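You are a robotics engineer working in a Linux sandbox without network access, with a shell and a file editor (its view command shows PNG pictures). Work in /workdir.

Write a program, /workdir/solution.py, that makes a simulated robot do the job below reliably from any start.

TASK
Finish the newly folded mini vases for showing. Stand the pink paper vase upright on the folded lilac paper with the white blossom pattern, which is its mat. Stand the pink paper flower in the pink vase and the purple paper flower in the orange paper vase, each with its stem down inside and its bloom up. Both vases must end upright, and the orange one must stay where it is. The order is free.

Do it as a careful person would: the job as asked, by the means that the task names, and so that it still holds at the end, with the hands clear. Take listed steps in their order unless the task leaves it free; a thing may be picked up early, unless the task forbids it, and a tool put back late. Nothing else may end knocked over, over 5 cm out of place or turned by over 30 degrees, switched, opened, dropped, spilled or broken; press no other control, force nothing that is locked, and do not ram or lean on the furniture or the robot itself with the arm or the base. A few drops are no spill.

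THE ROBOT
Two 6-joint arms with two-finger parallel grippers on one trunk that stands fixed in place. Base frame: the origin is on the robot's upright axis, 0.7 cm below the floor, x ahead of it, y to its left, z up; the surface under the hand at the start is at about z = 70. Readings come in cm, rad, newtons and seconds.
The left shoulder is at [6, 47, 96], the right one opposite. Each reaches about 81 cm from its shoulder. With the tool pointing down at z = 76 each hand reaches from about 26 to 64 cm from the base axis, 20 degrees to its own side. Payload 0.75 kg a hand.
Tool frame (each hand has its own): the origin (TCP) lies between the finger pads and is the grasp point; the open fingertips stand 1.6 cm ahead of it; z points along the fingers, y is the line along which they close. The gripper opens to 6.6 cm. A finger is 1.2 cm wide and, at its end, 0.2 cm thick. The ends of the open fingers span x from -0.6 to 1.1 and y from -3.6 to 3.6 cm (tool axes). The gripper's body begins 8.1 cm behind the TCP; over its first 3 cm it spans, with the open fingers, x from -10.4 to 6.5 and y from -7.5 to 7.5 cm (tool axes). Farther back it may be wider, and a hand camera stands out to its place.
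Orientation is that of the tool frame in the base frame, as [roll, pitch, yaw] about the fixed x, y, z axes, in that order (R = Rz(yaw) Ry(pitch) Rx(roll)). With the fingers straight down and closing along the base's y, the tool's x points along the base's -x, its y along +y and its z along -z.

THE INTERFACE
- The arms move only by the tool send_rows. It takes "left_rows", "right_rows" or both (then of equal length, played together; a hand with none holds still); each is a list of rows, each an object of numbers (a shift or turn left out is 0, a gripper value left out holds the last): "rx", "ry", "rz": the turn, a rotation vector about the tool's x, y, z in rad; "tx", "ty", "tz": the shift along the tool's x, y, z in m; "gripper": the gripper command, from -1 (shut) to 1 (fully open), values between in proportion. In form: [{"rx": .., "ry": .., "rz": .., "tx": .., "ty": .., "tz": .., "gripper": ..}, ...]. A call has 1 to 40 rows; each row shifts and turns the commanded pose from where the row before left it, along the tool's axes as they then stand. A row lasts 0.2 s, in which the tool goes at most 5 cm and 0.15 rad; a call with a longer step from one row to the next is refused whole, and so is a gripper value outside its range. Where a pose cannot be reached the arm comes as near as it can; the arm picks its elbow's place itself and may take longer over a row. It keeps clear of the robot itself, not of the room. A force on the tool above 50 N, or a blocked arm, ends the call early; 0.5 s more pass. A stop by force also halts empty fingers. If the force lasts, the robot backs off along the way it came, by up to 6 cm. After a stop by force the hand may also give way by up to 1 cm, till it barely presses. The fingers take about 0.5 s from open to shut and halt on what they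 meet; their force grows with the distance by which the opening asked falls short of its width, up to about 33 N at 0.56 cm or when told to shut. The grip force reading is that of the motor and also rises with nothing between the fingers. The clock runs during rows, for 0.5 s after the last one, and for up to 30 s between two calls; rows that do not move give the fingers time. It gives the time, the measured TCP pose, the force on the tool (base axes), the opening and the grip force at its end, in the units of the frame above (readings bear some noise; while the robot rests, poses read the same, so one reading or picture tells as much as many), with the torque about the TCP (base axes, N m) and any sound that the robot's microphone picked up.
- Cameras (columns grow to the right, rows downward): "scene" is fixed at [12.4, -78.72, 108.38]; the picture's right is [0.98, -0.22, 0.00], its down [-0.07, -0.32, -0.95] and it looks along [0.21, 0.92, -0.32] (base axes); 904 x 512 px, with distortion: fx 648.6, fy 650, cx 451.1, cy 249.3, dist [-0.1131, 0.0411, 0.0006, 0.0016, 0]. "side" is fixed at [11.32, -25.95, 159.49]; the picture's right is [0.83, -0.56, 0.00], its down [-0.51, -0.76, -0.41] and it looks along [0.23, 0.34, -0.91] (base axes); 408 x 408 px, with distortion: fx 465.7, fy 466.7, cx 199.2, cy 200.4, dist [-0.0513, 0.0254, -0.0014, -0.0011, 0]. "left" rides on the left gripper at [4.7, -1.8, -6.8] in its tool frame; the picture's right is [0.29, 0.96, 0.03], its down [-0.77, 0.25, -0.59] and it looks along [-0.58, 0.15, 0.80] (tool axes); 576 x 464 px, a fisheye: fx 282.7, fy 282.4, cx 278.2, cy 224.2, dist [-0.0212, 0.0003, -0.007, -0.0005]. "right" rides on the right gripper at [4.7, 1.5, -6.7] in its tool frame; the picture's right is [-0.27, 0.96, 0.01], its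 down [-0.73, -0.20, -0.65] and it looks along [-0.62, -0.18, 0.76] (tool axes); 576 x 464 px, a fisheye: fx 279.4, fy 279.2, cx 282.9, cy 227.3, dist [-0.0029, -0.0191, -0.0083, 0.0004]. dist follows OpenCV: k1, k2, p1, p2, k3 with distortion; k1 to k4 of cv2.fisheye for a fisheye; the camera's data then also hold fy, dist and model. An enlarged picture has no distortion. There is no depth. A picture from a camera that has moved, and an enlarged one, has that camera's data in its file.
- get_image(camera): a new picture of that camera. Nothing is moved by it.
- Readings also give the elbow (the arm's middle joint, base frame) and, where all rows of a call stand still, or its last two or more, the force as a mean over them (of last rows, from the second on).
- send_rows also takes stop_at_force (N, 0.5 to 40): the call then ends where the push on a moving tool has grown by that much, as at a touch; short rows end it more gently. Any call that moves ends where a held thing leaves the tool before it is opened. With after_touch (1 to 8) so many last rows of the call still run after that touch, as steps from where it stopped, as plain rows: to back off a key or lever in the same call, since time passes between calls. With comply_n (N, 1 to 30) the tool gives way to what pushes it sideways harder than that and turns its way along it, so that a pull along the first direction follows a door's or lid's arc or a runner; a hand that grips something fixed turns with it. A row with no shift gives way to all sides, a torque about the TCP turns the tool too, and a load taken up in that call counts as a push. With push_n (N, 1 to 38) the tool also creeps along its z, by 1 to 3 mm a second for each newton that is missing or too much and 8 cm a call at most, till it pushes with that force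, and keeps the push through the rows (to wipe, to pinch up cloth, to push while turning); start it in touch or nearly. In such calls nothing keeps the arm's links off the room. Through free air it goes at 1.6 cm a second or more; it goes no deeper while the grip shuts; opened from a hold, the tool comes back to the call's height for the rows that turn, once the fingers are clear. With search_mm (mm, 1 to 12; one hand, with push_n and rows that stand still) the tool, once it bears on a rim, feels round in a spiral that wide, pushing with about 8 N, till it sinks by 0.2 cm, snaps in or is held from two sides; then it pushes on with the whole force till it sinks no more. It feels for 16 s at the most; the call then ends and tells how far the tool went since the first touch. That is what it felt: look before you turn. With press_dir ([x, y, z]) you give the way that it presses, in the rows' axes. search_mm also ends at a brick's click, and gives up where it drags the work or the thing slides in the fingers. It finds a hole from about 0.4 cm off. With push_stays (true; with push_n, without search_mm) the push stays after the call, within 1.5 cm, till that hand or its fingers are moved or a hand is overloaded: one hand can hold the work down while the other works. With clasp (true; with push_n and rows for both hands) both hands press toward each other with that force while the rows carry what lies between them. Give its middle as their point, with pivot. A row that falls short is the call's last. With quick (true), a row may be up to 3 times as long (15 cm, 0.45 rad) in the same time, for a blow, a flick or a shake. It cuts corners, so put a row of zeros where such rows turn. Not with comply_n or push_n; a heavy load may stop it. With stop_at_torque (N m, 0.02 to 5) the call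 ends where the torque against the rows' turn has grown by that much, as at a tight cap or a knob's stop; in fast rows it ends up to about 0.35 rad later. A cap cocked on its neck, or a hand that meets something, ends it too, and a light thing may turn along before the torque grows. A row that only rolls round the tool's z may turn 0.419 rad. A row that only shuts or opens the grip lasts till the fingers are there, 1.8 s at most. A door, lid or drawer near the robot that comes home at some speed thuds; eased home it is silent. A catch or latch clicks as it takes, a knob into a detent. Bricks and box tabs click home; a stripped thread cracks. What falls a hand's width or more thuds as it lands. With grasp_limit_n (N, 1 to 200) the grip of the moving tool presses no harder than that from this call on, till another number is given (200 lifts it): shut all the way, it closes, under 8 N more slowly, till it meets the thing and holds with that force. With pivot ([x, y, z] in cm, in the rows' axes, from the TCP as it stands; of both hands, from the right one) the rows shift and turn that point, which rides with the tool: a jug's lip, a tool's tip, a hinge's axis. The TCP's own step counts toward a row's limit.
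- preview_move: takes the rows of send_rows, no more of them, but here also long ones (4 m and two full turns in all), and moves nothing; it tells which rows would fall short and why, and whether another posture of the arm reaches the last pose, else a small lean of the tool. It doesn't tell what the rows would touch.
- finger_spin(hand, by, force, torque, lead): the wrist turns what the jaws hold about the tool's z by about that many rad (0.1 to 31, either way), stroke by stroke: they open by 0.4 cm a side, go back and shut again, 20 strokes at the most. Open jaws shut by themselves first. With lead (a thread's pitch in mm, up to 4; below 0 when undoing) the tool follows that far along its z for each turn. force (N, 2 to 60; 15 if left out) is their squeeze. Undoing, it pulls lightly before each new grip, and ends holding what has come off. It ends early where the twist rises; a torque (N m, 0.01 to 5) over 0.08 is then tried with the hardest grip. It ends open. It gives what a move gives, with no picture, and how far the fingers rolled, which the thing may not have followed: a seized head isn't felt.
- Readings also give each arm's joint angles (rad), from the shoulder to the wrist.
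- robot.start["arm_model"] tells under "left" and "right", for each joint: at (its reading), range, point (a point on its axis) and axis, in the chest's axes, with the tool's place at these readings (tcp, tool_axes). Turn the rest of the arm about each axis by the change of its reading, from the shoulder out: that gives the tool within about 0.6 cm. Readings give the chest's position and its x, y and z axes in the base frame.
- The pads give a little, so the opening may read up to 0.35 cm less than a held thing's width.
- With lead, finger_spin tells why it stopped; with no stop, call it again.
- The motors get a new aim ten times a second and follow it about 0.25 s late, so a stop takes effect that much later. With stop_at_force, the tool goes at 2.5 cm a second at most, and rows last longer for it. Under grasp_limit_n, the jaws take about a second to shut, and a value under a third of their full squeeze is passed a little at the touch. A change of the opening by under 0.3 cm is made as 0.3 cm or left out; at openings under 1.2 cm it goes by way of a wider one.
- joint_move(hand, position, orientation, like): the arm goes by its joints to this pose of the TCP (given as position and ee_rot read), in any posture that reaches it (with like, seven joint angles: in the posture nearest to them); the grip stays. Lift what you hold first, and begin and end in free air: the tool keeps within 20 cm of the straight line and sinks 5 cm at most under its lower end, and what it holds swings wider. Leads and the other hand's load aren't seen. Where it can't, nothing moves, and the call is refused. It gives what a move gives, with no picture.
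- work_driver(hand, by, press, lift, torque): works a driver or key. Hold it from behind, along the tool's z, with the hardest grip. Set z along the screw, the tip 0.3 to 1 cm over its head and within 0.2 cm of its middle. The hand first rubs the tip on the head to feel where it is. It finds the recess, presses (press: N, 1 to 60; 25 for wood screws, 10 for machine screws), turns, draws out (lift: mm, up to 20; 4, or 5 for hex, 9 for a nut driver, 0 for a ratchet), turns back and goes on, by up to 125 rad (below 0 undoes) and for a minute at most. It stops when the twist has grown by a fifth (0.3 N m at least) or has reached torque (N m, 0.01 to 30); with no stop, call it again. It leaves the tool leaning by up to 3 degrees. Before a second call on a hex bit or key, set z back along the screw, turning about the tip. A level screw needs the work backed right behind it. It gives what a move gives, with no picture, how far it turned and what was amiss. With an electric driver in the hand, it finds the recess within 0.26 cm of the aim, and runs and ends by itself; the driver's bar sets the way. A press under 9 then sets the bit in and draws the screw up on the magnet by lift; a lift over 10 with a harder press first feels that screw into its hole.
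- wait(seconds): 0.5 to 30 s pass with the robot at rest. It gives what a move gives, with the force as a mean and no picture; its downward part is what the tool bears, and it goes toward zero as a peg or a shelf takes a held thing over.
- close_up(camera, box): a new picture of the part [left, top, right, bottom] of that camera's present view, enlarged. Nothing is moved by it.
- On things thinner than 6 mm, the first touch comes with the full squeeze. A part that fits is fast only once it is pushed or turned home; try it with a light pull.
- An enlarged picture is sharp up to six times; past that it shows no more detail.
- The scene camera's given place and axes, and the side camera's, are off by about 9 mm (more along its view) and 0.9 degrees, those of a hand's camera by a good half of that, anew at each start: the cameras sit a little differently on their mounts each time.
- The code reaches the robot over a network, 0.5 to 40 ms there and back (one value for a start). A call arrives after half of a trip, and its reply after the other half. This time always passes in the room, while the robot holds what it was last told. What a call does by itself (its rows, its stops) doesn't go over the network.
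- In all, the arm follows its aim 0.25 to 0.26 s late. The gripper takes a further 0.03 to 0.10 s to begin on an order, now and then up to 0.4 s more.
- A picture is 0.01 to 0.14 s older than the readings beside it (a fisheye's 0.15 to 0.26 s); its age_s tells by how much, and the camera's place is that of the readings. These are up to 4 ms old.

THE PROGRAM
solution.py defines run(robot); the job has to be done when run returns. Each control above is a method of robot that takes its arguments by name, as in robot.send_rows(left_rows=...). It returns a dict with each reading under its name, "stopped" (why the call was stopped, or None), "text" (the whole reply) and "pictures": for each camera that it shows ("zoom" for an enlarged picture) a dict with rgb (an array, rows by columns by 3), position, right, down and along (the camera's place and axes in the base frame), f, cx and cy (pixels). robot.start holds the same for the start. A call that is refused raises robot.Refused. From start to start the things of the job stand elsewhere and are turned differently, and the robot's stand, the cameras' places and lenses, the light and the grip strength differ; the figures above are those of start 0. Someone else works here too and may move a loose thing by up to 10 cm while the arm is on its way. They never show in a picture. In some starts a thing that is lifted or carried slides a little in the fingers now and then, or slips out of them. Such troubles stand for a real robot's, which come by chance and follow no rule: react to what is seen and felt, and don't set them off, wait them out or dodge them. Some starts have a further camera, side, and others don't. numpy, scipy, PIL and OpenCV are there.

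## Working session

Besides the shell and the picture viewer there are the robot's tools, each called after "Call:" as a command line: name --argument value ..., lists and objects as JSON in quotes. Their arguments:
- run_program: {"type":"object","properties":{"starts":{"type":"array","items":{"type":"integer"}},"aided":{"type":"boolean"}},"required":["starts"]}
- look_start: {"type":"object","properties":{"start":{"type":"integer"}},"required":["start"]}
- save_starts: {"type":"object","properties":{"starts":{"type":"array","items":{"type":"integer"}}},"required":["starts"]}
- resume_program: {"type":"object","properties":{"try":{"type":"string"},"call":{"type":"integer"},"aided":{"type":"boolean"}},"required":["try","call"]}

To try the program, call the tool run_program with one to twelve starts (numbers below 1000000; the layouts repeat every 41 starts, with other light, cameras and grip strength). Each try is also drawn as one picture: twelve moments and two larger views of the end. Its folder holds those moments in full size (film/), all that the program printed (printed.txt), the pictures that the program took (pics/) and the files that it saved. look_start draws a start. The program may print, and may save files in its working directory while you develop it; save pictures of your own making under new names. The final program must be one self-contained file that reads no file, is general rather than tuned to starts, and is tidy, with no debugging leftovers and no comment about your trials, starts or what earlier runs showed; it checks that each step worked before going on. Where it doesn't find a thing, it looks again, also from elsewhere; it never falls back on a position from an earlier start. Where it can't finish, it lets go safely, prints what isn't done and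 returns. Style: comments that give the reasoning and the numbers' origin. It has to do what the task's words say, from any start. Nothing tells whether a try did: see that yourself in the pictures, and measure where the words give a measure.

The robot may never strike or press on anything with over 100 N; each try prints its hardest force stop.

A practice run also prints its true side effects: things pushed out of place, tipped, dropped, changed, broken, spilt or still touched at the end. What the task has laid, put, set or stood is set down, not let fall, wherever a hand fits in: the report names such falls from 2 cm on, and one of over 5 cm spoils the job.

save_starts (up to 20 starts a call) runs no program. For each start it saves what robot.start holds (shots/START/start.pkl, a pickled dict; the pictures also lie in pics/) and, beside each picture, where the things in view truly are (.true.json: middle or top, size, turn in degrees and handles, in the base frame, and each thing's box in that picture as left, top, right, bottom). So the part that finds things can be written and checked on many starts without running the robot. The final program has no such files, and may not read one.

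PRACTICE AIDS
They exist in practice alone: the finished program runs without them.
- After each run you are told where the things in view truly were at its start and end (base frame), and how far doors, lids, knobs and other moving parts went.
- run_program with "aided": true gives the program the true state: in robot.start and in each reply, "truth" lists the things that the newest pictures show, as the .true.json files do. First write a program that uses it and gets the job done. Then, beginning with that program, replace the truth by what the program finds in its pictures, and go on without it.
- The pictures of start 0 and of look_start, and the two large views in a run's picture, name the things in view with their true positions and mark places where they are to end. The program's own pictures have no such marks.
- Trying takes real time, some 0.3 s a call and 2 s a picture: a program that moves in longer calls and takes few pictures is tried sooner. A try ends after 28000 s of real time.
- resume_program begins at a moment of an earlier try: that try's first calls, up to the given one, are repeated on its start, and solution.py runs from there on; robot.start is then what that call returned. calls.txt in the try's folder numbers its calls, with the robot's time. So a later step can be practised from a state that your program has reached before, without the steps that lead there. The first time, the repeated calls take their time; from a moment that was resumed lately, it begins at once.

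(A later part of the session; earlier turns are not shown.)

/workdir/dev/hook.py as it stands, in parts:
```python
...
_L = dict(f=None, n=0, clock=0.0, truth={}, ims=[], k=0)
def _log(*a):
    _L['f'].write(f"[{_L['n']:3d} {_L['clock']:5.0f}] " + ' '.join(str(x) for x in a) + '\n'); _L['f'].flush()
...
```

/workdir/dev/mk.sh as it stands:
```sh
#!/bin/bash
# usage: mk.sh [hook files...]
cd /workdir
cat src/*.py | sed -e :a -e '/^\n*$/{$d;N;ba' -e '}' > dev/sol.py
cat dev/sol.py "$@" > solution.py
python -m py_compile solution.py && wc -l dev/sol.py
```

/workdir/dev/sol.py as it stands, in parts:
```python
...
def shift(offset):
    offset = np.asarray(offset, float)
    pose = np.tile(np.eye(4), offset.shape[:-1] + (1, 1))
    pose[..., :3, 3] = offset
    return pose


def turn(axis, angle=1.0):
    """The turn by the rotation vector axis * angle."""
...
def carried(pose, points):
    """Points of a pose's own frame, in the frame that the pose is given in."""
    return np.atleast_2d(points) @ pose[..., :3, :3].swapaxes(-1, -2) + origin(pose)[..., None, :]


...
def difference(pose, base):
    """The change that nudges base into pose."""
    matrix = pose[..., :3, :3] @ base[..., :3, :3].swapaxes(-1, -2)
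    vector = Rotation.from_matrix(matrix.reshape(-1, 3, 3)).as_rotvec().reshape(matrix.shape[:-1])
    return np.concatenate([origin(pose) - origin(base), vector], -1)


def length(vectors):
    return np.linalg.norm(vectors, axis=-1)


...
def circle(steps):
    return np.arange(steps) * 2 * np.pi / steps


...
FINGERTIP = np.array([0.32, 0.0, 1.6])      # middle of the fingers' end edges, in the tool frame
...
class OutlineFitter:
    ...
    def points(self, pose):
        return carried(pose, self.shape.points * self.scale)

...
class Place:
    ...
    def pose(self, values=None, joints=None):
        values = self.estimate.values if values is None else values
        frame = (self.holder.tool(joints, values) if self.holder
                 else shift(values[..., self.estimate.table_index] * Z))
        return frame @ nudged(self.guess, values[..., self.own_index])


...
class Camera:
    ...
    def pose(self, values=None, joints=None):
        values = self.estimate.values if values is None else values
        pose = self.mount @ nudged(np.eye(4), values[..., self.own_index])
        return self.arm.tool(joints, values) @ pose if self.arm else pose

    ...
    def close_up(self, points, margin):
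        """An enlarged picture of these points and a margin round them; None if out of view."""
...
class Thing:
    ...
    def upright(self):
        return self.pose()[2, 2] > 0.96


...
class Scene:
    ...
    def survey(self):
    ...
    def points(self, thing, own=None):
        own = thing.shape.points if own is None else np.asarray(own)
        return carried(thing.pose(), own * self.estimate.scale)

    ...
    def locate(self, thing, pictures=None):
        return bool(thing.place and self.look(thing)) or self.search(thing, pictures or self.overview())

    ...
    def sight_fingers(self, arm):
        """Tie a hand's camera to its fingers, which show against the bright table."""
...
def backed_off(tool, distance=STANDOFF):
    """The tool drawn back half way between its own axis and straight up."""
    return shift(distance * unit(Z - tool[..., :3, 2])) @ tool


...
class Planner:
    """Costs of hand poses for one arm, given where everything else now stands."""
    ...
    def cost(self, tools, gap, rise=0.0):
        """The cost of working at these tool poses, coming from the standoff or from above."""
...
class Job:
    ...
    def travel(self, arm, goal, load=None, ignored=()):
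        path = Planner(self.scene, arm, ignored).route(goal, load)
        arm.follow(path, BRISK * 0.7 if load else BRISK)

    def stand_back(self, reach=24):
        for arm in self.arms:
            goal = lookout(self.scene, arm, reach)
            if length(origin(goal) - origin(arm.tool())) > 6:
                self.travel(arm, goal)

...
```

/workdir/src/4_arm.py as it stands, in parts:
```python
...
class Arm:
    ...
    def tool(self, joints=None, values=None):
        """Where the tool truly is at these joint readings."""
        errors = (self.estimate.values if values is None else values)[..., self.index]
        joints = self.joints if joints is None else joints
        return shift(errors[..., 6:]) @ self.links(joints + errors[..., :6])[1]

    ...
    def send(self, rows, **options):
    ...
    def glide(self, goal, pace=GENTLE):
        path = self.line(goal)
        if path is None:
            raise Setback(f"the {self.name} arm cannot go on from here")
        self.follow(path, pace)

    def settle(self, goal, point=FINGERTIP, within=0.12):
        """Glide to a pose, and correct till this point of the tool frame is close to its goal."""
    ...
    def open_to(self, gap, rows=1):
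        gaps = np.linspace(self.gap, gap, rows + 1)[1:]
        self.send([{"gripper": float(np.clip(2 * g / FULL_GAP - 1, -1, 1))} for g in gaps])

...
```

View /workdir/start0/pics/000_side.png

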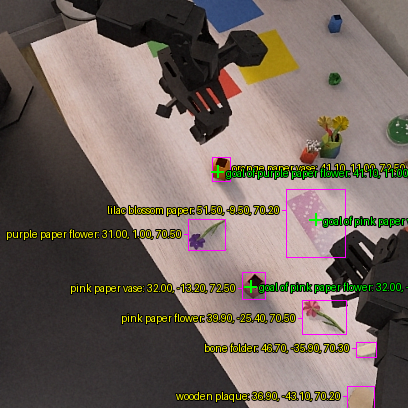

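View /workdir/start0/pics/000_scene.png

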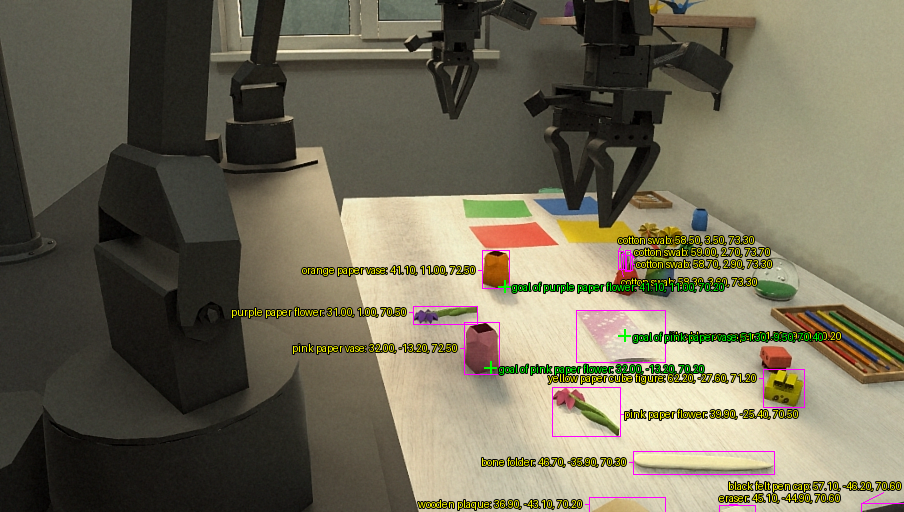

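```bash
cd /workdir && cat > dev/exp3.py <<'EOF'

_KEYS={(34.73, 7.07, 102.16): 1, (33.84, 10.44, 97.65): 6, (33.22, 12.31, 101.58): 14, (26.47, 11.96, 108.3): 16, (32.65, 13.68, 101.9): 28, (38.67, 15.8, 95.35): 9, (33.35, 12.02, 102.31): 2, (27.51, 9.37, 107.9): 3}

def _work(self):
    robot=self.arms[0].robot
    st=_KEYS[tuple(robot.start['left_position'])]
    self.stand_back(); self.scene.survey(); sc=self.scene; s=self.estimate.scale
    ov,pv,uf,pf=sc.things; L,R=self.arms
    down = turn(Y, np.pi) @ shift(-FINGERTIP)
    def tr(arm,t):
        robot.get_image(camera=arm.name); return np.array(_L['truth'][t.name[4:].replace(' ',' paper ')]['centre'])
    def grip(arm,g,lim):
        try: arm.send([{'gripper':float(min(1,2*g/6.6-1))}],grasp_limit_n=lim)
        except Setback as e: _log('CYC stop',e)
    def test(arm,t,label,yaw,lean,tip):
        _log('CYC',label,round(s,3)); gap=6.6
        sy=turn(Z,circle(4)+yaw)@shift(np.array(tip)*s)@turn(Y,lean)@down
        sy=np.concatenate([sy,sy@shift(FINGERTIP)@turn(Z,np.pi)@shift(-FINGERTIP)])
        for _ in range(3):
            c=Planner(sc,arm,[t]).cost(t.pose()@sy,gap); G=sy[c.argmin()]
            arm.open_to(gap); self.travel(arm,backed_off(t.pose()@G,9)); sc.sight_fingers(arm); b=t.pose(); sc.locate(t)
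            if length(difference(b,t.pose()))<1: break
        _log('CYC cost',c.min().round(1),c.argmin())
        W=None
        for i in range(8):
            arm.glide(backed_off(t.pose()@G,4))
            if i==0: sc.locate(t)
            arm.settle(t.pose()@G,within=.25); P=arm.tool()
            if W is None:
                for fl in np.arange(5.8,2.4,-.35):
                    grip(arm,fl,1)
                    if arm.gap>fl+.08: break
                W=arm.gap
            else: grip(arm,W-.4,3)
            f0=_L['last'][arm.name+'_grip_force']; c0=tr(arm,t)
            arm.glide(shift(2*Z)@P); g1=arm.gap; c1=tr(arm,t); tilt=_L['truth'][t.name[4:].replace(' ',' paper ')]['tilt']
            if i==1:
                for cam in sc.cameras[:3]:
                    if cam.arm is not arm.other: p=cam.close_up(sc.points(t)+2*Z,1.0); cv2.imwrite(f"e{_L['n']}.jpg",p.data['rgb'][...,::-1])
            if (c1-c0)[2]>.8: arm.settle(shift(.15*Z)@P,within=.25)
            c2=tr(arm,t); grip(arm,gap,1); c3=tr(arm,t)
            arm.glide(backed_off(P,3)); c4=tr(arm,t)
            _log('CYC',f'g/s {g1/s:.2f} F{f0} L{(c1-c0)[2]:.1f} t{tilt} o{length(c3-c2):.1f} u{length(c4-c3):.1f}')
            if (c4-c3)[2]>1:
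                arm.glide(shift(-.25*Z)@P); arm.glide(backed_off(P,3)); d=(tr(arm,t)-c3)[2]; _log('CYC after press',d.round(1))
                if d>1: arm.glide(P); return
            if not sc.locate(t) or not t.upright(): break
        arm.glide(backed_off(arm.tool()))
    q=np.pi/4
    plan={1:[(R,pv,'diag',q,0,(0,0,2.7)),(L,ov,'top',0,0,(0,0,4.6))],
          16:[(R,pv,'deep',0,0,(0,0,.45)),(L,ov,'past',0,.7,(-1.8,0,1.2))],
          2:[(R,pv,'past45',0,.45,(-1.4,0,.8)),(L,ov,'plain',0,0,(0,0,2.7))],
          3:[(R,pv,'diagpast',q,.7,(-1.8,0,1.2)),(L,ov,'past9',0,.9,(-1.8,0,1.5))]}[st]
    for p in plan:
        try: test(*p)
        except Setback as e: _log('CYC setback',e)
        try: self.stand_back()
        except Setback as e: _log('CYC setback',e)
Job.work=_work
EOF
dev/mk.sh dev/hook.py dev/exp3.py
```

```text
1333 dev/sol.py
```

Call:
run_program --starts '[1,16,2,3]' --aided true

```text
start 1: the program ran to its end; ended at 343 s after 333 calls; force stops 0; side effects: pink vase broken; orange vase broken; pink vase lies mostly off the cloth; picture: runs/016_start1/film.png
truly, at the start (base frame, cm): pink paper vase middle [32.7, -16.8, 74.6], turned -111.0 degrees; lilac blossom paper middle [55.5, -4.1, 72.1], its own corners [[59.3, 3.0, 72.0], [58.6, -11.5, 72.0], [58.6, -11.5, 72.0], [59.3, 3.0, 72.0]], 51% lying open; purple paper flower middle [32.8, 14.3, 72.5], turned -105.0 degrees; orange paper vase top [51.7, 11.2, 72.2], turned 7.0 degrees; pink paper flower middle [38.5, -29.8, 72.5], turned 81.0 degrees; pink paper vase top [32.7, -16.8, 72.2], turned -111.0 degrees; orange paper vase middle [51.7, 11.2, 74.6], turned 7.0 degrees; cotton swab middle [58.5, 8.0, 76.3], turned -22.0 degrees; cotton swab middle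 [58.0, 9.2, 75.9], turned -138.0 degrees; cotton swab middle [58.2, 8.3, 75.9], turned -47.0 degrees; cotton swab middle [58.2, 9.0, 75.9], turned -20.0 degrees; cotton swab middle [58.4, 8.4, 75.9], turned -91.0 degrees; cotton swab middle [58.8, 8.7, 75.9], turned -104.0 degrees; cotton swab middle [58.9, 8.0, 75.8], turned -130.0 degrees; cotton swab middle [59.0, 8.5, 75.8], turned -59.0 degrees; cotton swab middle [59.1, 8.7, 75.5], turned -90.0 degrees
truly, at the end (base frame, cm): pink paper vase middle [33.6, -16.1, 74.6], turned -108.0 degrees; lilac blossom paper middle [55.5, -4.1, 72.1], its own corners [[59.3, 3.0, 72.0], [58.6, -11.5, 72.0], [58.6, -11.5, 72.0], [59.3, 3.0, 72.0]], 51% lying open; purple paper flower middle [32.8, 14.3, 72.5], turned -105.0 degrees; orange paper vase top [52.0, 10.7, 72.2], turned 3.0 degrees; pink paper flower middle [38.5, -29.8, 72.5], turned 81.0 degrees; pink paper vase top [33.6, -16.1, 72.2], turned -108.0 degrees

start 16: the program ran to its end; ended at 140 s after 137 calls; force stops 0; side effects: pink vase broken; orange vase broken; orange vase was pushed out of place; pink vase is still touched; orange vase is still touched; pink vase lies mostly off the cloth; picture: runs/016_start16/film.png
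truly, at the start (base frame, cm): pink paper vase middle [42.5, -3.2, 80.2], turned -63.0 degrees; lilac blossom paper middle [67.6, -15.0, 77.5], its own corners [[71.2, -7.2, 77.4], [71.4, -22.7, 77.4], [71.3, -22.7, 77.4], [71.2, -7.2, 77.4]], 51% lying open; purple paper flower middle [44.8, 7.9, 78.0], turned 53.0 degrees; orange paper vase top [53.0, 18.3, 77.6], turned 0.0 degrees; pink paper flower middle [43.8, -13.7, 78.0], turned -127.0 degrees; pink paper vase top [42.5, -3.2, 77.6], turned -63.0 degrees; orange paper vase middle [53.0, 18.3, 80.2], turned 0.0 degrees
truly, at the end (base frame, cm): pink paper vase middle [20.3, -28.8, 103.2], turned 142.0 degrees; lilac blossom paper middle [67.6, -15.0, 77.5], its own corners [[71.2, -7.2, 77.4], [71.4, -22.7, 77.4], [71.3, -22.7, 77.4], [71.2, -7.2, 77.4]], 51% lying open; purple paper flower middle [44.8, 7.9, 78.0], turned 53.0 degrees; orange paper vase top [23.1, 35.6, 101.7], turned -54.0 degrees; pink paper flower middle [43.8, -13.7, 78.0], turned -127.0 degrees; pink paper vase top [20.6, -28.5, 100.6], turned 142.0 degrees; orange paper vase middle [23.8, 34.5, 104.0], turned -54.0 degrees

start 2: the program ran to its end; ended at 147 s after 149 calls; force stops 0; side effects: pink vase tipped; orange vase tipped; orange vase was pushed out of place; pink vase is still touched; orange vase was dropped, not set down; pink vase lies mostly off the cloth; picture: runs/016_start2/film.png
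truly, at the start (base frame, cm): pink paper vase middle [46.0, -8.8, 82.1], turned 65.0 degrees; lilac blossom paper middle [69.2, -15.7, 79.2], its own corners [[73.5, -8.1, 79.0], [72.4, -23.8, 79.0], [72.4, -23.8, 79.0], [73.5, -8.1, 79.0]], 51% lying open; purple paper flower middle [37.8, 3.7, 79.6], turned 51.0 degrees; orange paper vase top [52.1, 23.7, 79.2], turned -10.0 degrees; pink paper flower middle [50.0, -26.0, 79.6], turned -10.0 degrees; pink paper vase top [46.0, -8.8, 79.2], turned 65.0 degrees; orange paper vase middle [52.1, 23.7, 82.1], turned -10.0 degrees
truly, at the end (base frame, cm): pink paper vase middle [17.5, -26.4, 105.2], turned -49.0 degrees; lilac blossom paper middle [69.2, -15.7, 79.2], its own corners [[73.5, -8.1, 79.0], [72.4, -23.8, 79.0], [72.4, -23.8, 79.0], [73.5, -8.1, 79.0]], 51% lying open; purple paper flower middle [37.8, 3.7, 79.6], turned 51.0 degrees; orange paper vase top [41.2, 24.5, 81.5], turned -18.0 degrees; pink paper flower middle [50.0, -26.0, 79.6], turned -10.0 degrees; pink paper vase top [18.9, -25.2, 103.0], turned -49.0 degrees; orange paper vase middle [42.0, 27.2, 81.4], turned -18.0 degrees

start 3: the program ran to its end; ended at 212 s after 216 calls; force stops 0; side effects: pink vase broken; pink vase lies mostly off the cloth; picture: runs/016_start3/film.png
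truly, at the start (base frame, cm): pink paper vase middle [51.2, -7.6, 82.2], turned -139.0 degrees; lilac blossom paper middle [67.8, -11.9, 79.1], its own corners [[71.2, -3.8, 79.0], [71.9, -19.6, 79.0], [71.9, -19.6, 79.0], [71.2, -3.8, 79.0]], 51% lying open; purple paper flower middle [48.1, 17.4, 79.6], turned -159.0 degrees; orange paper vase top [53.5, -0.1, 79.2], turned -21.0 degrees; pink paper flower middle [56.9, -31.3, 79.6], turned -139.0 degrees; pink paper vase top [51.2, -7.6, 79.2], turned -139.0 degrees; orange paper vase middle [53.5, -0.1, 82.2], turned -21.0 degrees; bone folder middle [61.6, -45.8, 79.3], turned 178.0 degrees
truly, at the end (base frame, cm): pink paper vase middle [51.5, -8.1, 82.2], turned -142.0 degrees; lilac blossom paper middle [67.8, -11.9, 79.1], its own corners [[71.2, -3.8, 79.0], [71.9, -19.6, 79.0], [71.9, -19.6, 79.0], [71.2, -3.8, 79.0]], 51% lying open; purple paper flower middle [48.1, 17.4, 79.6], turned -159.0 degrees; orange paper vase top [53.1, -0.6, 79.2], turned -20.0 degrees; pink paper flower middle [56.9, -31.3, 79.6], turned -139.0 degrees; pink paper vase top [51.5, -8.1, 79.2], turned -142.0 degrees
```

```bash
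cd /workdir && for s in 1 16 2 3; do echo == $s; grep -E "CYC|TEXT|STOP|CRASH" runs/016_start$s/log.txt | cut -c1-170; done
```

```text
== 1
[ 22     8] CYC diag 0.983
[ 29    26] CYC cost 0.0 0
[ 41    38] STOPPED stopped in row 1 (right hand): the held thing left the tool; the commanded pose is now the measured one | clock: 38.3
[ 41    38] CYC stop the right arm stopped: stopped in row 1 (right hand): the held thing left the tool; the commanded pose is now the measured one
[ 42    40] STOPPED stopped in row 1 (right hand): the held thing left the tool; the commanded pose is now the measured one | clock: 39.9
[ 42    40] CYC stop the right arm stopped: stopped in row 1 (right hand): the held thing left the tool; the commanded pose is now the measured one
[ 53    48] CYC g/s 3.70 F0.9 L2.0 t0 o0.3 u0.0
[ 75    68] CYC g/s 3.59 F8.1 L2.0 t1 o0.0 u0.0
[ 93    86] CYC g/s 3.62 F1.9 L2.1 t0 o0.1 u0.0
[111   104] CYC g/s 3.37 F9.2 L2.1 t0 o0.2 u0.0
[127   119] CYC g/s 3.48 F2.9 L2.3 t1 o0.3 u0.0
[143   134] CYC g/s 3.48 F1.8 L2.2 t1 o0.2 u0.0
[152   146] STOPPED stopped in row 4 (right hand): the held thing left the tool; the commanded pose is now the measured one | clock: 145.8
[152   146] CYC setback the right arm stopped: stopped in row 4 (right hand): the held thing left the tool; the commanded pose is now the measured one
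[154   156] CYC top 0.983
[161   162] CYC cost 0.7 2
[190   190] CYC g/s 2.56 F0.3 L-0.1 t0 o0.0 u0.0
[209   207] CYC g/s 3.37 F2.1 L2.5 t0 o1.1 u0.0
[226   225] CYC g/s 3.23 F0.5 L2.0 t0 o0.3 u0.0
[246   246] CYC g/s 3.00 F9.9 L1.8 t2 o0.3 u0.0
[259   262] TEXT ['heard: crack']
[266   267] CYC g/s 2.93 F2.2 L2.3 t1 o0.4 u0.0
[284   286] CYC g/s 2.42 F11.6 L1.2 t2 o0.0 u0.0
[304   308] CYC g/s 2.31 F3.1 L0.9 t4 o0.1 u0.0
[327   335] CYC g/s 2.38 F7.7 L1.7 t1 o0.0 u0.0
== 16
[ 23     7] CYC deep 1.042
[ 30    28] CYC cost 0.2 4
[ 51    48] CYC g/s 4.03 F1.5 L1.2 t1 o0.6 u0.0
[ 69    63] CYC g/s 3.78 F2.6 L1.9 t0 o0.4 u0.0
[ 78    73] STOPPED stopped in row 5 (right hand): the held thing left the tool; the commanded pose is now the measured one | clock: 72.8
[ 78    73] CYC setback the right arm stopped: stopped in row 5 (right hand): the held thing left the tool; the commanded pose is now the measured one
[ 80    85] CYC past 1.042
[ 87    89] CYC cost 1.3 5
[109   108] CYC g/s 3.77 F1.0 L0.6 t0 o0.7 u0.0
[127   124] CYC g/s 3.47 F1.2 L1.9 t0 o0.2 u0.0
[136   134] STOPPED stopped in row 3 (left hand): the held thing left the tool; the commanded pose is now the measured one | clock: 133.9
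[136   134] CYC setback the left arm stopped: stopped in row 3 (left hand): the held thing left the tool; the commanded pose is now the measured one
== 2
[ 20     6] CYC past45 1.163
[ 27    24] CYC cost 0.0 1
[ 49    44] CYC g/s 3.83 F0.5 L1.5 t1 o0.2 u0.0
[ 68    60] CYC g/s 3.52 F1.6 L1.9 t0 o0.2 u0.0
[ 84    75] CYC g/s 3.79 F1.2 L2.3 t0 o0.2 u0.0
[ 93    84] STOPPED stopped in row 5 (right hand): the held thing left the tool; the commanded pose is now the measured one | clock: 83.9
[ 93    84] CYC setback the right arm stopped: stopped in row 5 (right hand): the held thing left the tool; the commanded pose is now the measured one
[ 95    93] CYC plain 1.163
[102    98] CYC cost 0.0 0
[124   120] CYC g/s 3.85 F1.7 L1.0 t1 o0.4 u0.0
[144   136] CYC g/s 3.95 F6.6 L1.9 t1 o0.8 u2.5
[147   140] CYC after press 2.5
[149   148] TEXT ['heard: thud']
== 3
[ 25     8] CYC diagpast 1.196
[ 32    32] CYC cost 0.0 2
[ 53    52] CYC g/s 4.07 F0.4 L1.2 t0 o0.0 u0.0
[ 62    61] STOPPED stopped in row 3 (right hand): the held thing left the tool; the commanded pose is now the measured one | clock: 61.0
[ 62    61] CYC setback the right arm stopped: stopped in row 3 (right hand): the held thing left the tool; the commanded pose is now the measured one
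[ 63    69] CYC past9 1.196
[ 70    74] CYC cost 108.0 5
[ 81    87] STOPPED stopped in row 1 (left hand): the held thing left the tool; the commanded pose is now the measured one | clock: 87.2
[ 81    87] CYC stop the left arm stopped: stopped in row 1 (left hand): the held thing left the tool; the commanded pose is now the measured one
[ 93    99] CYC g/s 3.71 F1.3 L1.1 t1 o0.3 u0.0
[111   113] CYC g/s 3.60 F2.4 L1.7 t1 o0.0 u0.0
[128   130] CYC g/s 3.63 F2.1 L2.2 t1 o0.1 u0.0
[145   145] CYC g/s 3.63 F3.7 L1.8 t0 o0.2 u0.0
[161   159] CYC g/s 3.57 F5.8 L1.7 t0 o0.1 u0.0
[177   173] CYC g/s 3.55 F1.1 L1.5 t0 o0.2 u0.0
[194   190] CYC g/s 3.65 F2.6 L2.1 t0 o0.1 u0.0
[210   205] CYC g/s 3.54 F7.5 L1.9 t0 o0.0 u0.0
```

```bash
cd /workdir && cat > dev/exp4.py <<'EOF'

_KEYS={(34.73, 7.07, 102.16): 1, (33.84, 10.44, 97.65): 6, (33.22, 12.31, 101.58): 14, (26.47, 11.96, 108.3): 16, (32.65, 13.68, 101.9): 28, (38.67, 15.8, 95.35): 9, (33.35, 12.02, 102.31): 2, (27.51, 9.37, 107.9): 3}

def _work(self):
    robot=self.arms[0].robot
    st=_KEYS[tuple(robot.start['left_position'])]
    self.stand_back(); self.scene.survey(); sc=self.scene; s=self.estimate.scale
    ov,pv,uf,pf=sc.things; L,R=self.arms
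    down = turn(Y, np.pi) @ shift(-FINGERTIP)
    def tr(arm,t):
        robot.get_image(camera=arm.name); return np.array(_L['truth'][t.name[4:].replace(' ',' paper ')]['centre'])
    def grip(arm,g,lim):
        try: arm.send([{'gripper':float(min(1,2*g/6.6-1))}],grasp_limit_n=lim)
        except Setback as e: _log('CYC stop')
    def go(f,*a,**k):
        for _ in range(3):
            try: return f(*a,**k)
            except Setback as e:
                if 'left the tool' not in str(e): raise
    tip_=lambda arm:carried(arm.tool(),FINGERTIP)[0]
    def test(arm,t,label,yaw,lean,tip,w):
        _log('CYC',label,round(s,3),_L['truth'][t.name[4:].replace(' ',' paper ')]['size']); gap=6.6
        sy=turn(Z,circle(4)+yaw)@shift(np.array(tip)*s)@turn(Y,lean)@down
        sy=np.concatenate([sy,sy@shift(FINGERTIP)@turn(Z,np.pi)@shift(-FINGERTIP)])
        for _ in range(3):
            c=Planner(sc,arm,[t]).cost(t.pose()@sy,gap); G=sy[c.argmin()]
            arm.open_to(gap); self.travel(arm,backed_off(t.pose()@G,9)); sc.sight_fingers(arm); b=t.pose(); sc.locate(t)
            if length(difference(b,t.pose()))<1: break
        n=0
        while n<8 and w>3.2:
            arm.glide(backed_off(t.pose()@G,3))
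            arm.settle(t.pose()@G,within=.3); P=arm.tool()
            grip(arm,w*s,1); g0=arm.gap
            f0=_L['last'][arm.name+'_grip_force']; c0=tr(arm,t); t0=tip_(arm)
            go(arm.glide,shift(2.5*Z)@P); g1=arm.gap; c1=tr(arm,t); t1=tip_(arm); tilt=_L['truth'][t.name[4:].replace(' ',' paper ')]['tilt']
            up=(c1-c0)[2]>.5
            if up: go(arm.settle,shift(.15*Z)@P,within=.3)
            c2=tr(arm,t) if up else c1; grip(arm,gap,1); c3=tr(arm,t) if up else c1
            go(arm.glide,backed_off(P,3)); c4=tr(arm,t)
            _log('CYC',f'w {w:.2f} g {g0/s:.2f} {g1/s:.2f} F{f0} L{(c1-c0)[2]:.1f}/{(t1-t0)[2]:.1f} t{tilt} o{length(c3-c2):.1f} u{length(c4-c3):.1f}')
            if (c4-c3)[2]>1: return
            if n: n+=1
            elif up: n=1; w-=.12
            else: w-=.08
            if not sc.locate(t) or not t.upright(): break
        arm.glide(backed_off(arm.tool()))
    q=np.pi/4
    plan={1:[(R,pv,'diag',q,0,(0,0,2.7),4.5),(L,ov,'plain1.5',0,0,(0,0,1.5),4.5)],
          16:[(R,pv,'deep',0,0,(0,0,.45),4.4),(L,ov,'past',0,.7,(-1.8,0,1.2),4.2)],
          2:[(R,pv,'past45',0,.45,(-1.4,0,.8),4.3),(L,ov,'plain',0,0,(0,0,2.7),4.5)],
          3:[(R,pv,'diagpast',q,.7,(-1.8,0,1.2),4.5),(L,ov,'diagdeep',q,0,(0,0,.6),4.8)]}[st]
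    for p in plan:
        try: test(*p)
        except Setback as e: _log('CYC setback',e)
        try: self.stand_back()
        except Setback as e: _log('CYC setback',e)
Job.work=_work
EOF
dev/mk.sh dev/hook.py dev/exp4.py
```

```text
1333 dev/sol.py
```

Call:
run_program --starts '[1,16,2,3]' --aided true

```text
start 1: the program ran to its end; ended at 315 s after 341 calls; force stops 0; side effects: pink vase lies mostly off the cloth; picture: runs/017_start1/film.png
truly, at the start (base frame, cm): pink paper vase middle [32.7, -16.8, 74.6], turned -111.0 degrees; lilac blossom paper middle [55.5, -4.1, 72.1], its own corners [[59.3, 3.0, 72.0], [58.6, -11.5, 72.0], [58.6, -11.5, 72.0], [59.3, 3.0, 72.0]], 51% lying open; purple paper flower middle [32.8, 14.3, 72.5], turned -105.0 degrees; orange paper vase top [51.7, 11.2, 72.2], turned 7.0 degrees; pink paper flower middle [38.5, -29.8, 72.5], turned 81.0 degrees; pink paper vase top [32.7, -16.8, 72.2], turned -111.0 degrees; orange paper vase middle [51.7, 11.2, 74.6], turned 7.0 degrees; cotton swab middle [58.5, 8.0, 76.3], turned -22.0 degrees; cotton swab middle [58.0, 9.2, 75.9], turned -138.0 degrees; cotton swab middle [58.2, 8.3, 75.9], turned -47.0 degrees; cotton swab middle [58.2, 9.0, 75.9], turned -20.0 degrees; cotton swab middle [58.4, 8.4, 75.9], turned -91.0 degrees; cotton swab middle [58.8, 8.7, 75.9], turned -104.0 degrees; cotton swab middle [58.9, 8.0, 75.8], turned -130.0 degrees; cotton swab middle [59.0, 8.5, 75.8], turned -59.0 degrees; cotton swab middle [59.1, 8.7, 75.5], turned -90.0 degrees
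truly, at the end (base frame, cm): pink paper vase middle [32.5, -16.4, 74.6], turned -105.0 degrees; lilac blossom paper middle [55.5, -4.1, 72.1], its own corners [[59.3, 3.0, 72.0], [58.6, -11.5, 72.0], [58.6, -11.5, 72.0], [59.3, 3.0, 72.0]], 51% lying open; purple paper flower middle [32.8, 14.3, 72.5], turned -105.0 degrees; orange paper vase top [52.0, 11.3, 72.2], turned 2.0 degrees; pink paper flower middle [38.5, -29.8, 72.5], turned 81.0 degrees; pink paper vase top [32.5, -16.4, 72.2], turned -105.0 degrees

start 16: the program ran to its end; ended at 267 s after 286 calls; force stops 0; side effects: pink vase was dropped, not set down; pink vase lies mostly off the cloth; picture: runs/017_start16/film.png
truly, at the start (base frame, cm): pink paper vase middle [42.5, -3.2, 80.2], turned -63.0 degrees; lilac blossom paper middle [67.6, -15.0, 77.5], its own corners [[71.2, -7.2, 77.4], [71.4, -22.7, 77.4], [71.3, -22.7, 77.4], [71.2, -7.2, 77.4]], 51% lying open; purple paper flower middle [44.8, 7.9, 78.0], turned 53.0 degrees; orange paper vase top [53.0, 18.3, 77.6], turned 0.0 degrees; pink paper flower middle [43.8, -13.7, 78.0], turned -127.0 degrees; pink paper vase top [42.5, -3.2, 77.6], turned -63.0 degrees; orange paper vase middle [53.0, 18.3, 80.2], turned 0.0 degrees
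truly, at the end (base frame, cm): pink paper vase middle [16.7, -20.5, 2.7], turned 54.0 degrees; lilac blossom paper middle [67.6, -15.0, 77.5], its own corners [[71.2, -7.2, 77.4], [71.4, -22.7, 77.4], [71.3, -22.7, 77.4], [71.2, -7.2, 77.4]], 51% lying open; purple paper flower middle [44.8, 7.9, 78.0], turned 53.0 degrees; orange paper vase top [52.6, 18.4, 77.6], turned 1.0 degrees; pink paper flower middle [43.8, -13.7, 78.0], turned -127.0 degrees; orange paper vase middle [52.6, 18.4, 80.2], turned 1.0 degrees

start 2: the program ran to its end; ended at 296 s after 338 calls; force stops 0; side effects: pink vase lies mostly off the cloth; picture: runs/017_start2/film.png
truly, at the start (base frame, cm): pink paper vase middle [46.0, -8.8, 82.1], turned 65.0 degrees; lilac blossom paper middle [69.2, -15.7, 79.2], its own corners [[73.5, -8.1, 79.0], [72.4, -23.8, 79.0], [72.4, -23.8, 79.0], [73.5, -8.1, 79.0]], 51% lying open; purple paper flower middle [37.8, 3.7, 79.6], turned 51.0 degrees; orange paper vase top [52.1, 23.7, 79.2], turned -10.0 degrees; pink paper flower middle [50.0, -26.0, 79.6], turned -10.0 degrees; pink paper vase top [46.0, -8.8, 79.2], turned 65.0 degrees; orange paper vase middle [52.1, 23.7, 82.1], turned -10.0 degrees
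truly, at the end (base frame, cm): pink paper vase middle [44.6, -8.9, 82.1], turned 69.0 degrees; lilac blossom paper middle [69.2, -15.7, 79.2], its own corners [[73.5, -8.1, 79.0], [72.4, -23.8, 79.0], [72.4, -23.8, 79.0], [73.5, -8.1, 79.0]], 51% lying open; purple paper flower middle [37.8, 3.7, 79.6], turned 51.0 degrees; orange paper vase top [51.9, 22.8, 79.2], turned -9.0 degrees; pink paper flower middle [50.0, -26.0, 79.6], turned -10.0 degrees; pink paper vase top [44.6, -8.9, 79.2], turned 69.0 degrees; orange paper vase middle [51.9, 22.8, 82.1], turned -9.0 degrees

start 3: the program ran to its end; ended at 207 s after 221 calls; force stops 0; side effects: pink vase lies mostly off the cloth; picture: runs/017_start3/film.png
truly, at the start (base frame, cm): pink paper vase middle [51.2, -7.6, 82.2], turned -139.0 degrees; lilac blossom paper middle [67.8, -11.9, 79.1], its own corners [[71.2, -3.8, 79.0], [71.9, -19.6, 79.0], [71.9, -19.6, 79.0], [71.2, -3.8, 79.0]], 51% lying open; purple paper flower middle [48.1, 17.4, 79.6], turned -159.0 degrees; orange paper vase top [53.5, -0.1, 79.2], turned -21.0 degrees; pink paper flower middle [56.9, -31.3, 79.6], turned -139.0 degrees; pink paper vase top [51.2, -7.6, 79.2], turned -139.0 degrees; orange paper vase middle [53.5, -0.1, 82.2], turned -21.0 degrees; bone folder middle [61.6, -45.8, 79.3], turned 178.0 degrees
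truly, at the end (base frame, cm): pink paper vase middle [51.9, -8.1, 82.2], turned -138.0 degrees; lilac blossom paper middle [67.8, -11.9, 79.1], its own corners [[71.2, -3.8, 79.0], [71.9, -19.6, 79.0], [71.9, -19.6, 79.0], [71.2, -3.8, 79.0]], 51% lying open; purple paper flower middle [48.1, 17.4, 79.6], turned -159.0 degrees; orange paper vase top [53.5, -0.1, 79.2], turned -21.0 degrees; pink paper flower middle [56.9, -31.3, 79.6], turned -139.0 degrees; pink paper vase top [51.9, -8.1, 79.2], turned -138.0 degrees
```

```bash
cd /workdir && for s in 1 16 2 3; do echo == $s; grep -E "CYC|TEXT|STOP|CRASH" runs/017_start$s/log.txt | cut -c13-100; done
```

```text
== 1
CYC diag 0.983 [4.3, 4.3, 5.3]
CYC w 4.50 g 4.58 4.58 F0.1 L0.0/2.7 t0 o0.0 u0.0
CYC w 4.42 g 4.47 4.47 F0.1 L0.0/2.7 t0 o0.0 u0.0
CYC w 4.34 g 4.21 4.17 F1.1 L2.4/2.4 t0 o0.3 u0.0
CYC w 4.22 g 4.10 4.25 F6.6 L1.7/2.6 t1 o0.0 u0.0
STOPPED stopped in row 1 (right hand): the held thing left the tool; the commanded pose 
CYC w 4.22 g 4.21 4.17 F1.2 L2.5/2.5 t0 o0.1 u0.0
CYC w 4.22 g 4.21 4.17 F0.6 L2.7/2.7 t0 o0.1 u0.0
CYC w 4.22 g 4.28 4.17 F0.1 L2.3/2.7 t1 o0.0 u0.0
CYC w 4.22 g 4.28 4.25 F0.1 L0.0/2.7 t0 o0.0 u0.0
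CYC w 4.22 g 4.17 4.17 F0.0 L0.0/2.5 t0 o0.0 u0.0
CYC w 4.22 g 4.17 4.17 F0.0 L0.0/2.4 t0 o0.0 u0.0
CYC plain1.5 0.983 [4.3, 4.3, 5.3]
CYC w 4.50 g 4.58 4.58 F0.0 L0.0/1.3 t0 o0.0 u0.0
CYC w 4.42 g 4.28 4.28 F0.5 L1.8/1.9 t0 o0.1 u0.0
CYC w 4.30 g 4.28 4.28 F0.0 L1.4/2.6 t1 o0.0 u0.0
CYC w 4.30 g 4.28 4.28 F0.3 L2.8/2.7 t0 o0.6 u0.0
CYC w 4.30 g 4.28 4.28 F0.6 L2.6/2.6 t1 o0.3 u0.0
CYC w 4.30 g 4.28 4.28 F0.2 L2.5/2.5 t1 o0.0 u0.0
CYC w 4.30 g 4.28 4.28 F0.3 L2.5/2.6 t0 o0.2 u0.0
CYC w 4.30 g 4.28 4.28 F0.6 L2.4/2.4 t1 o0.3 u0.0
CYC w 4.30 g 4.28 4.28 F0.0 L3.0/3.0 t0 o0.6 u0.0
== 16
CYC deep 1.04 [4.6, 4.6, 5.6]
CYC w 4.40 g 4.34 4.34 F0.7 L1.5/1.4 t1 o0.3 u0.0
CYC w 4.28 g 4.18 4.11 F3.9 L2.5/2.6 t1 o1.0 u0.0
CYC w 4.28 g 4.24 4.24 F1.1 L2.6/2.6 t0 o0.5 u0.0
CYC w 4.28 g 4.35 4.35 F0.0 L0.4/3.0 t0 o0.0 u0.5
CYC w 4.28 g 4.14 4.11 F2.4 L2.7/2.7 t0 o0.3 u0.0
CYC w 4.28 g 4.15 4.14 F0.4 L2.9/2.9 t1 o0.5 u0.0
CYC w 4.28 g 4.17 4.14 F2.7 L1.8/2.6 t0 o0.0 u0.0
CYC w 4.28 g 4.35 4.35 F0.0 L0.3/2.7 t0 o0.0 u1.3
CYC past 1.04 [4.6, 4.6, 5.6]
CYC w 4.20 g 4.23 4.23 F0.0 L0.0/1.4 t0 o0.0 u0.0
CYC w 4.12 g 4.06 4.06 F0.1 L1.1/2.2 t0 o0.0 u0.0
CYC w 4.00 g 4.06 3.95 F0.1 L0.0/2.5 t0 o0.0 u0.0
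CYC w 4.00 g 4.04 4.04 F0.0 L0.0/2.6 t0 o0.0 u0.0
TEXT ['heard: thud, thud']
CYC w 4.00 g 4.06 4.06 F0.0 L0.0/2.1 t0 o0.0 u0.0
CYC w 4.00 g 4.04 4.04 F0.0 L0.0/2.3 t0 o0.0 u0.0
CYC w 4.00 g 4.04 4.04 F0.1 L0.0/2.3 t0 o0.0 u0.0
CYC w 4.00 g 4.04 4.04 F0.1 L0.0/2.3 t0 o0.0 u0.0
CYC w 4.00 g 4.04 4.04 F0.0 L0.0/2.6 t0 o0.0 u0.0
== 2
CYC past45 1.164 [5.1, 5.1, 6.2]
CYC w 4.30 g 4.31 4.31 F0.1 L0.0/1.8 t0 o0.0 u0.0
CYC w 4.22 g 4.15 4.15 F0.0 L0.1/2.6 t2 o0.0 u0.1
CYC w 4.14 g 4.15 4.15 F0.0 L0.0/3.0 t0 o0.0 u0.0
CYC w 4.06 g 3.88 4.15 F0.0 L0.0/2.3 t0 o0.0 u0.0
CYC w 3.98 g 3.88 3.88 F0.0 L2.3/2.4 t1 o0.3 u0.0
CYC w 3.86 g 3.88 3.88 F0.6 L2.4/2.5 t0 o0.3 u0.0
CYC w 3.86 g 3.88 3.88 F0.3 L2.4/2.4 t0 o0.2 u0.0
CYC w 3.86 g 3.88 3.88 F0.0 L1.4/2.3 t0 o0.0 u0.0
CYC w 3.86 g 3.88 3.88 F0.1 L1.6/2.3 t0 o0.0 u0.0
CYC w 3.86 g 3.88 3.88 F0.0 L1.7/2.6 t1 o0.0 u0.0
CYC w 3.86 g 3.88 3.88 F0.7 L2.4/2.5 t0 o0.2 u0.0
CYC w 3.86 g 3.92 3.88 F1.1 L2.3/2.3 t1 o0.4 u0.0
CYC plain 1.164 [5.1, 5.1, 6.2]
CYC w 4.50 g 4.54 4.54 F0.0 L1.6/2.1 t8 o0.1 u0.0
CYC w 4.38 g 4.37 4.37 F0.1 L0.0/2.5 t0 o0.0 u0.0
CYC w 4.38 g 4.37 4.37 F0.0 L0.0/2.8 t0 o0.0 u0.0
CYC w 4.38 g 4.37 4.37 F0.1 L1.9/2.3 t8 o0.1 u0.0
CYC w 4.38 g 4.37 4.37 F0.0 L0.0/2.5 t0 o0.0 u0.0
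CYC w 4.38 g 4.41 4.41 F0.0 L1.7/2.1 t7 o0.2 u0.0
CYC w 4.38 g 4.37 4.37 F0.0 L2.2/3.1 t9 o0.0 u0.0
CYC w 4.38 g 4.37 4.37 F0.2 L0.0/2.7 t0 o0.0 u0.0
== 3
CYC diagpast 1.196 [5.3, 5.3, 6.4]
CYC w 4.50 g 4.42 4.42 F0.1 L0.0/1.8 t0 o0.0 u0.0
CYC w 4.42 g 4.26 4.52 F0.0 L0.0/2.4 t0 o0.0 u0.0
CYC w 4.34 g 4.26 4.26 F0.1 L0.0/2.4 t0 o0.0 u0.0
CYC w 4.26 g 4.26 4.26 F0.0 L0.0/2.5 t0 o0.0 u0.0
CYC w 4.18 g 4.05 4.03 F1.4 L2.3/2.4 t1 o0.1 u0.0
CYC w 4.06 g 4.03 4.03 F1.3 L2.1/2.1 t1 o0.2 u0.0
CYC w 4.06 g 4.03 4.03 F1.3 L2.4/2.4 t1 o0.4 u0.0
STOPPED stopped in row 1 (right hand): the held thing left the tool; the commanded pose 
CYC w 4.06 g 4.05 4.03 F1.7 L2.8/3.0 t0 o0.1 u0.0
CYC w 4.06 g 4.03 4.03 F0.2 L2.7/2.7 t0 o0.2 u0.0
CYC w 4.06 g 4.03 4.03 F0.8 L2.7/2.7 t0 o0.1 u0.0
CYC w 4.06 g 4.03 4.03 F0.9 L2.4/2.5 t0 o0.1 u0.0
CYC w 4.06 g 4.03 4.03 F0.5 L2.1/2.2 t1 o0.0 u0.0
CYC diagdeep 1.196 [5.3, 5.3, 6.4]
CYC setback no clear way for the left arm
```

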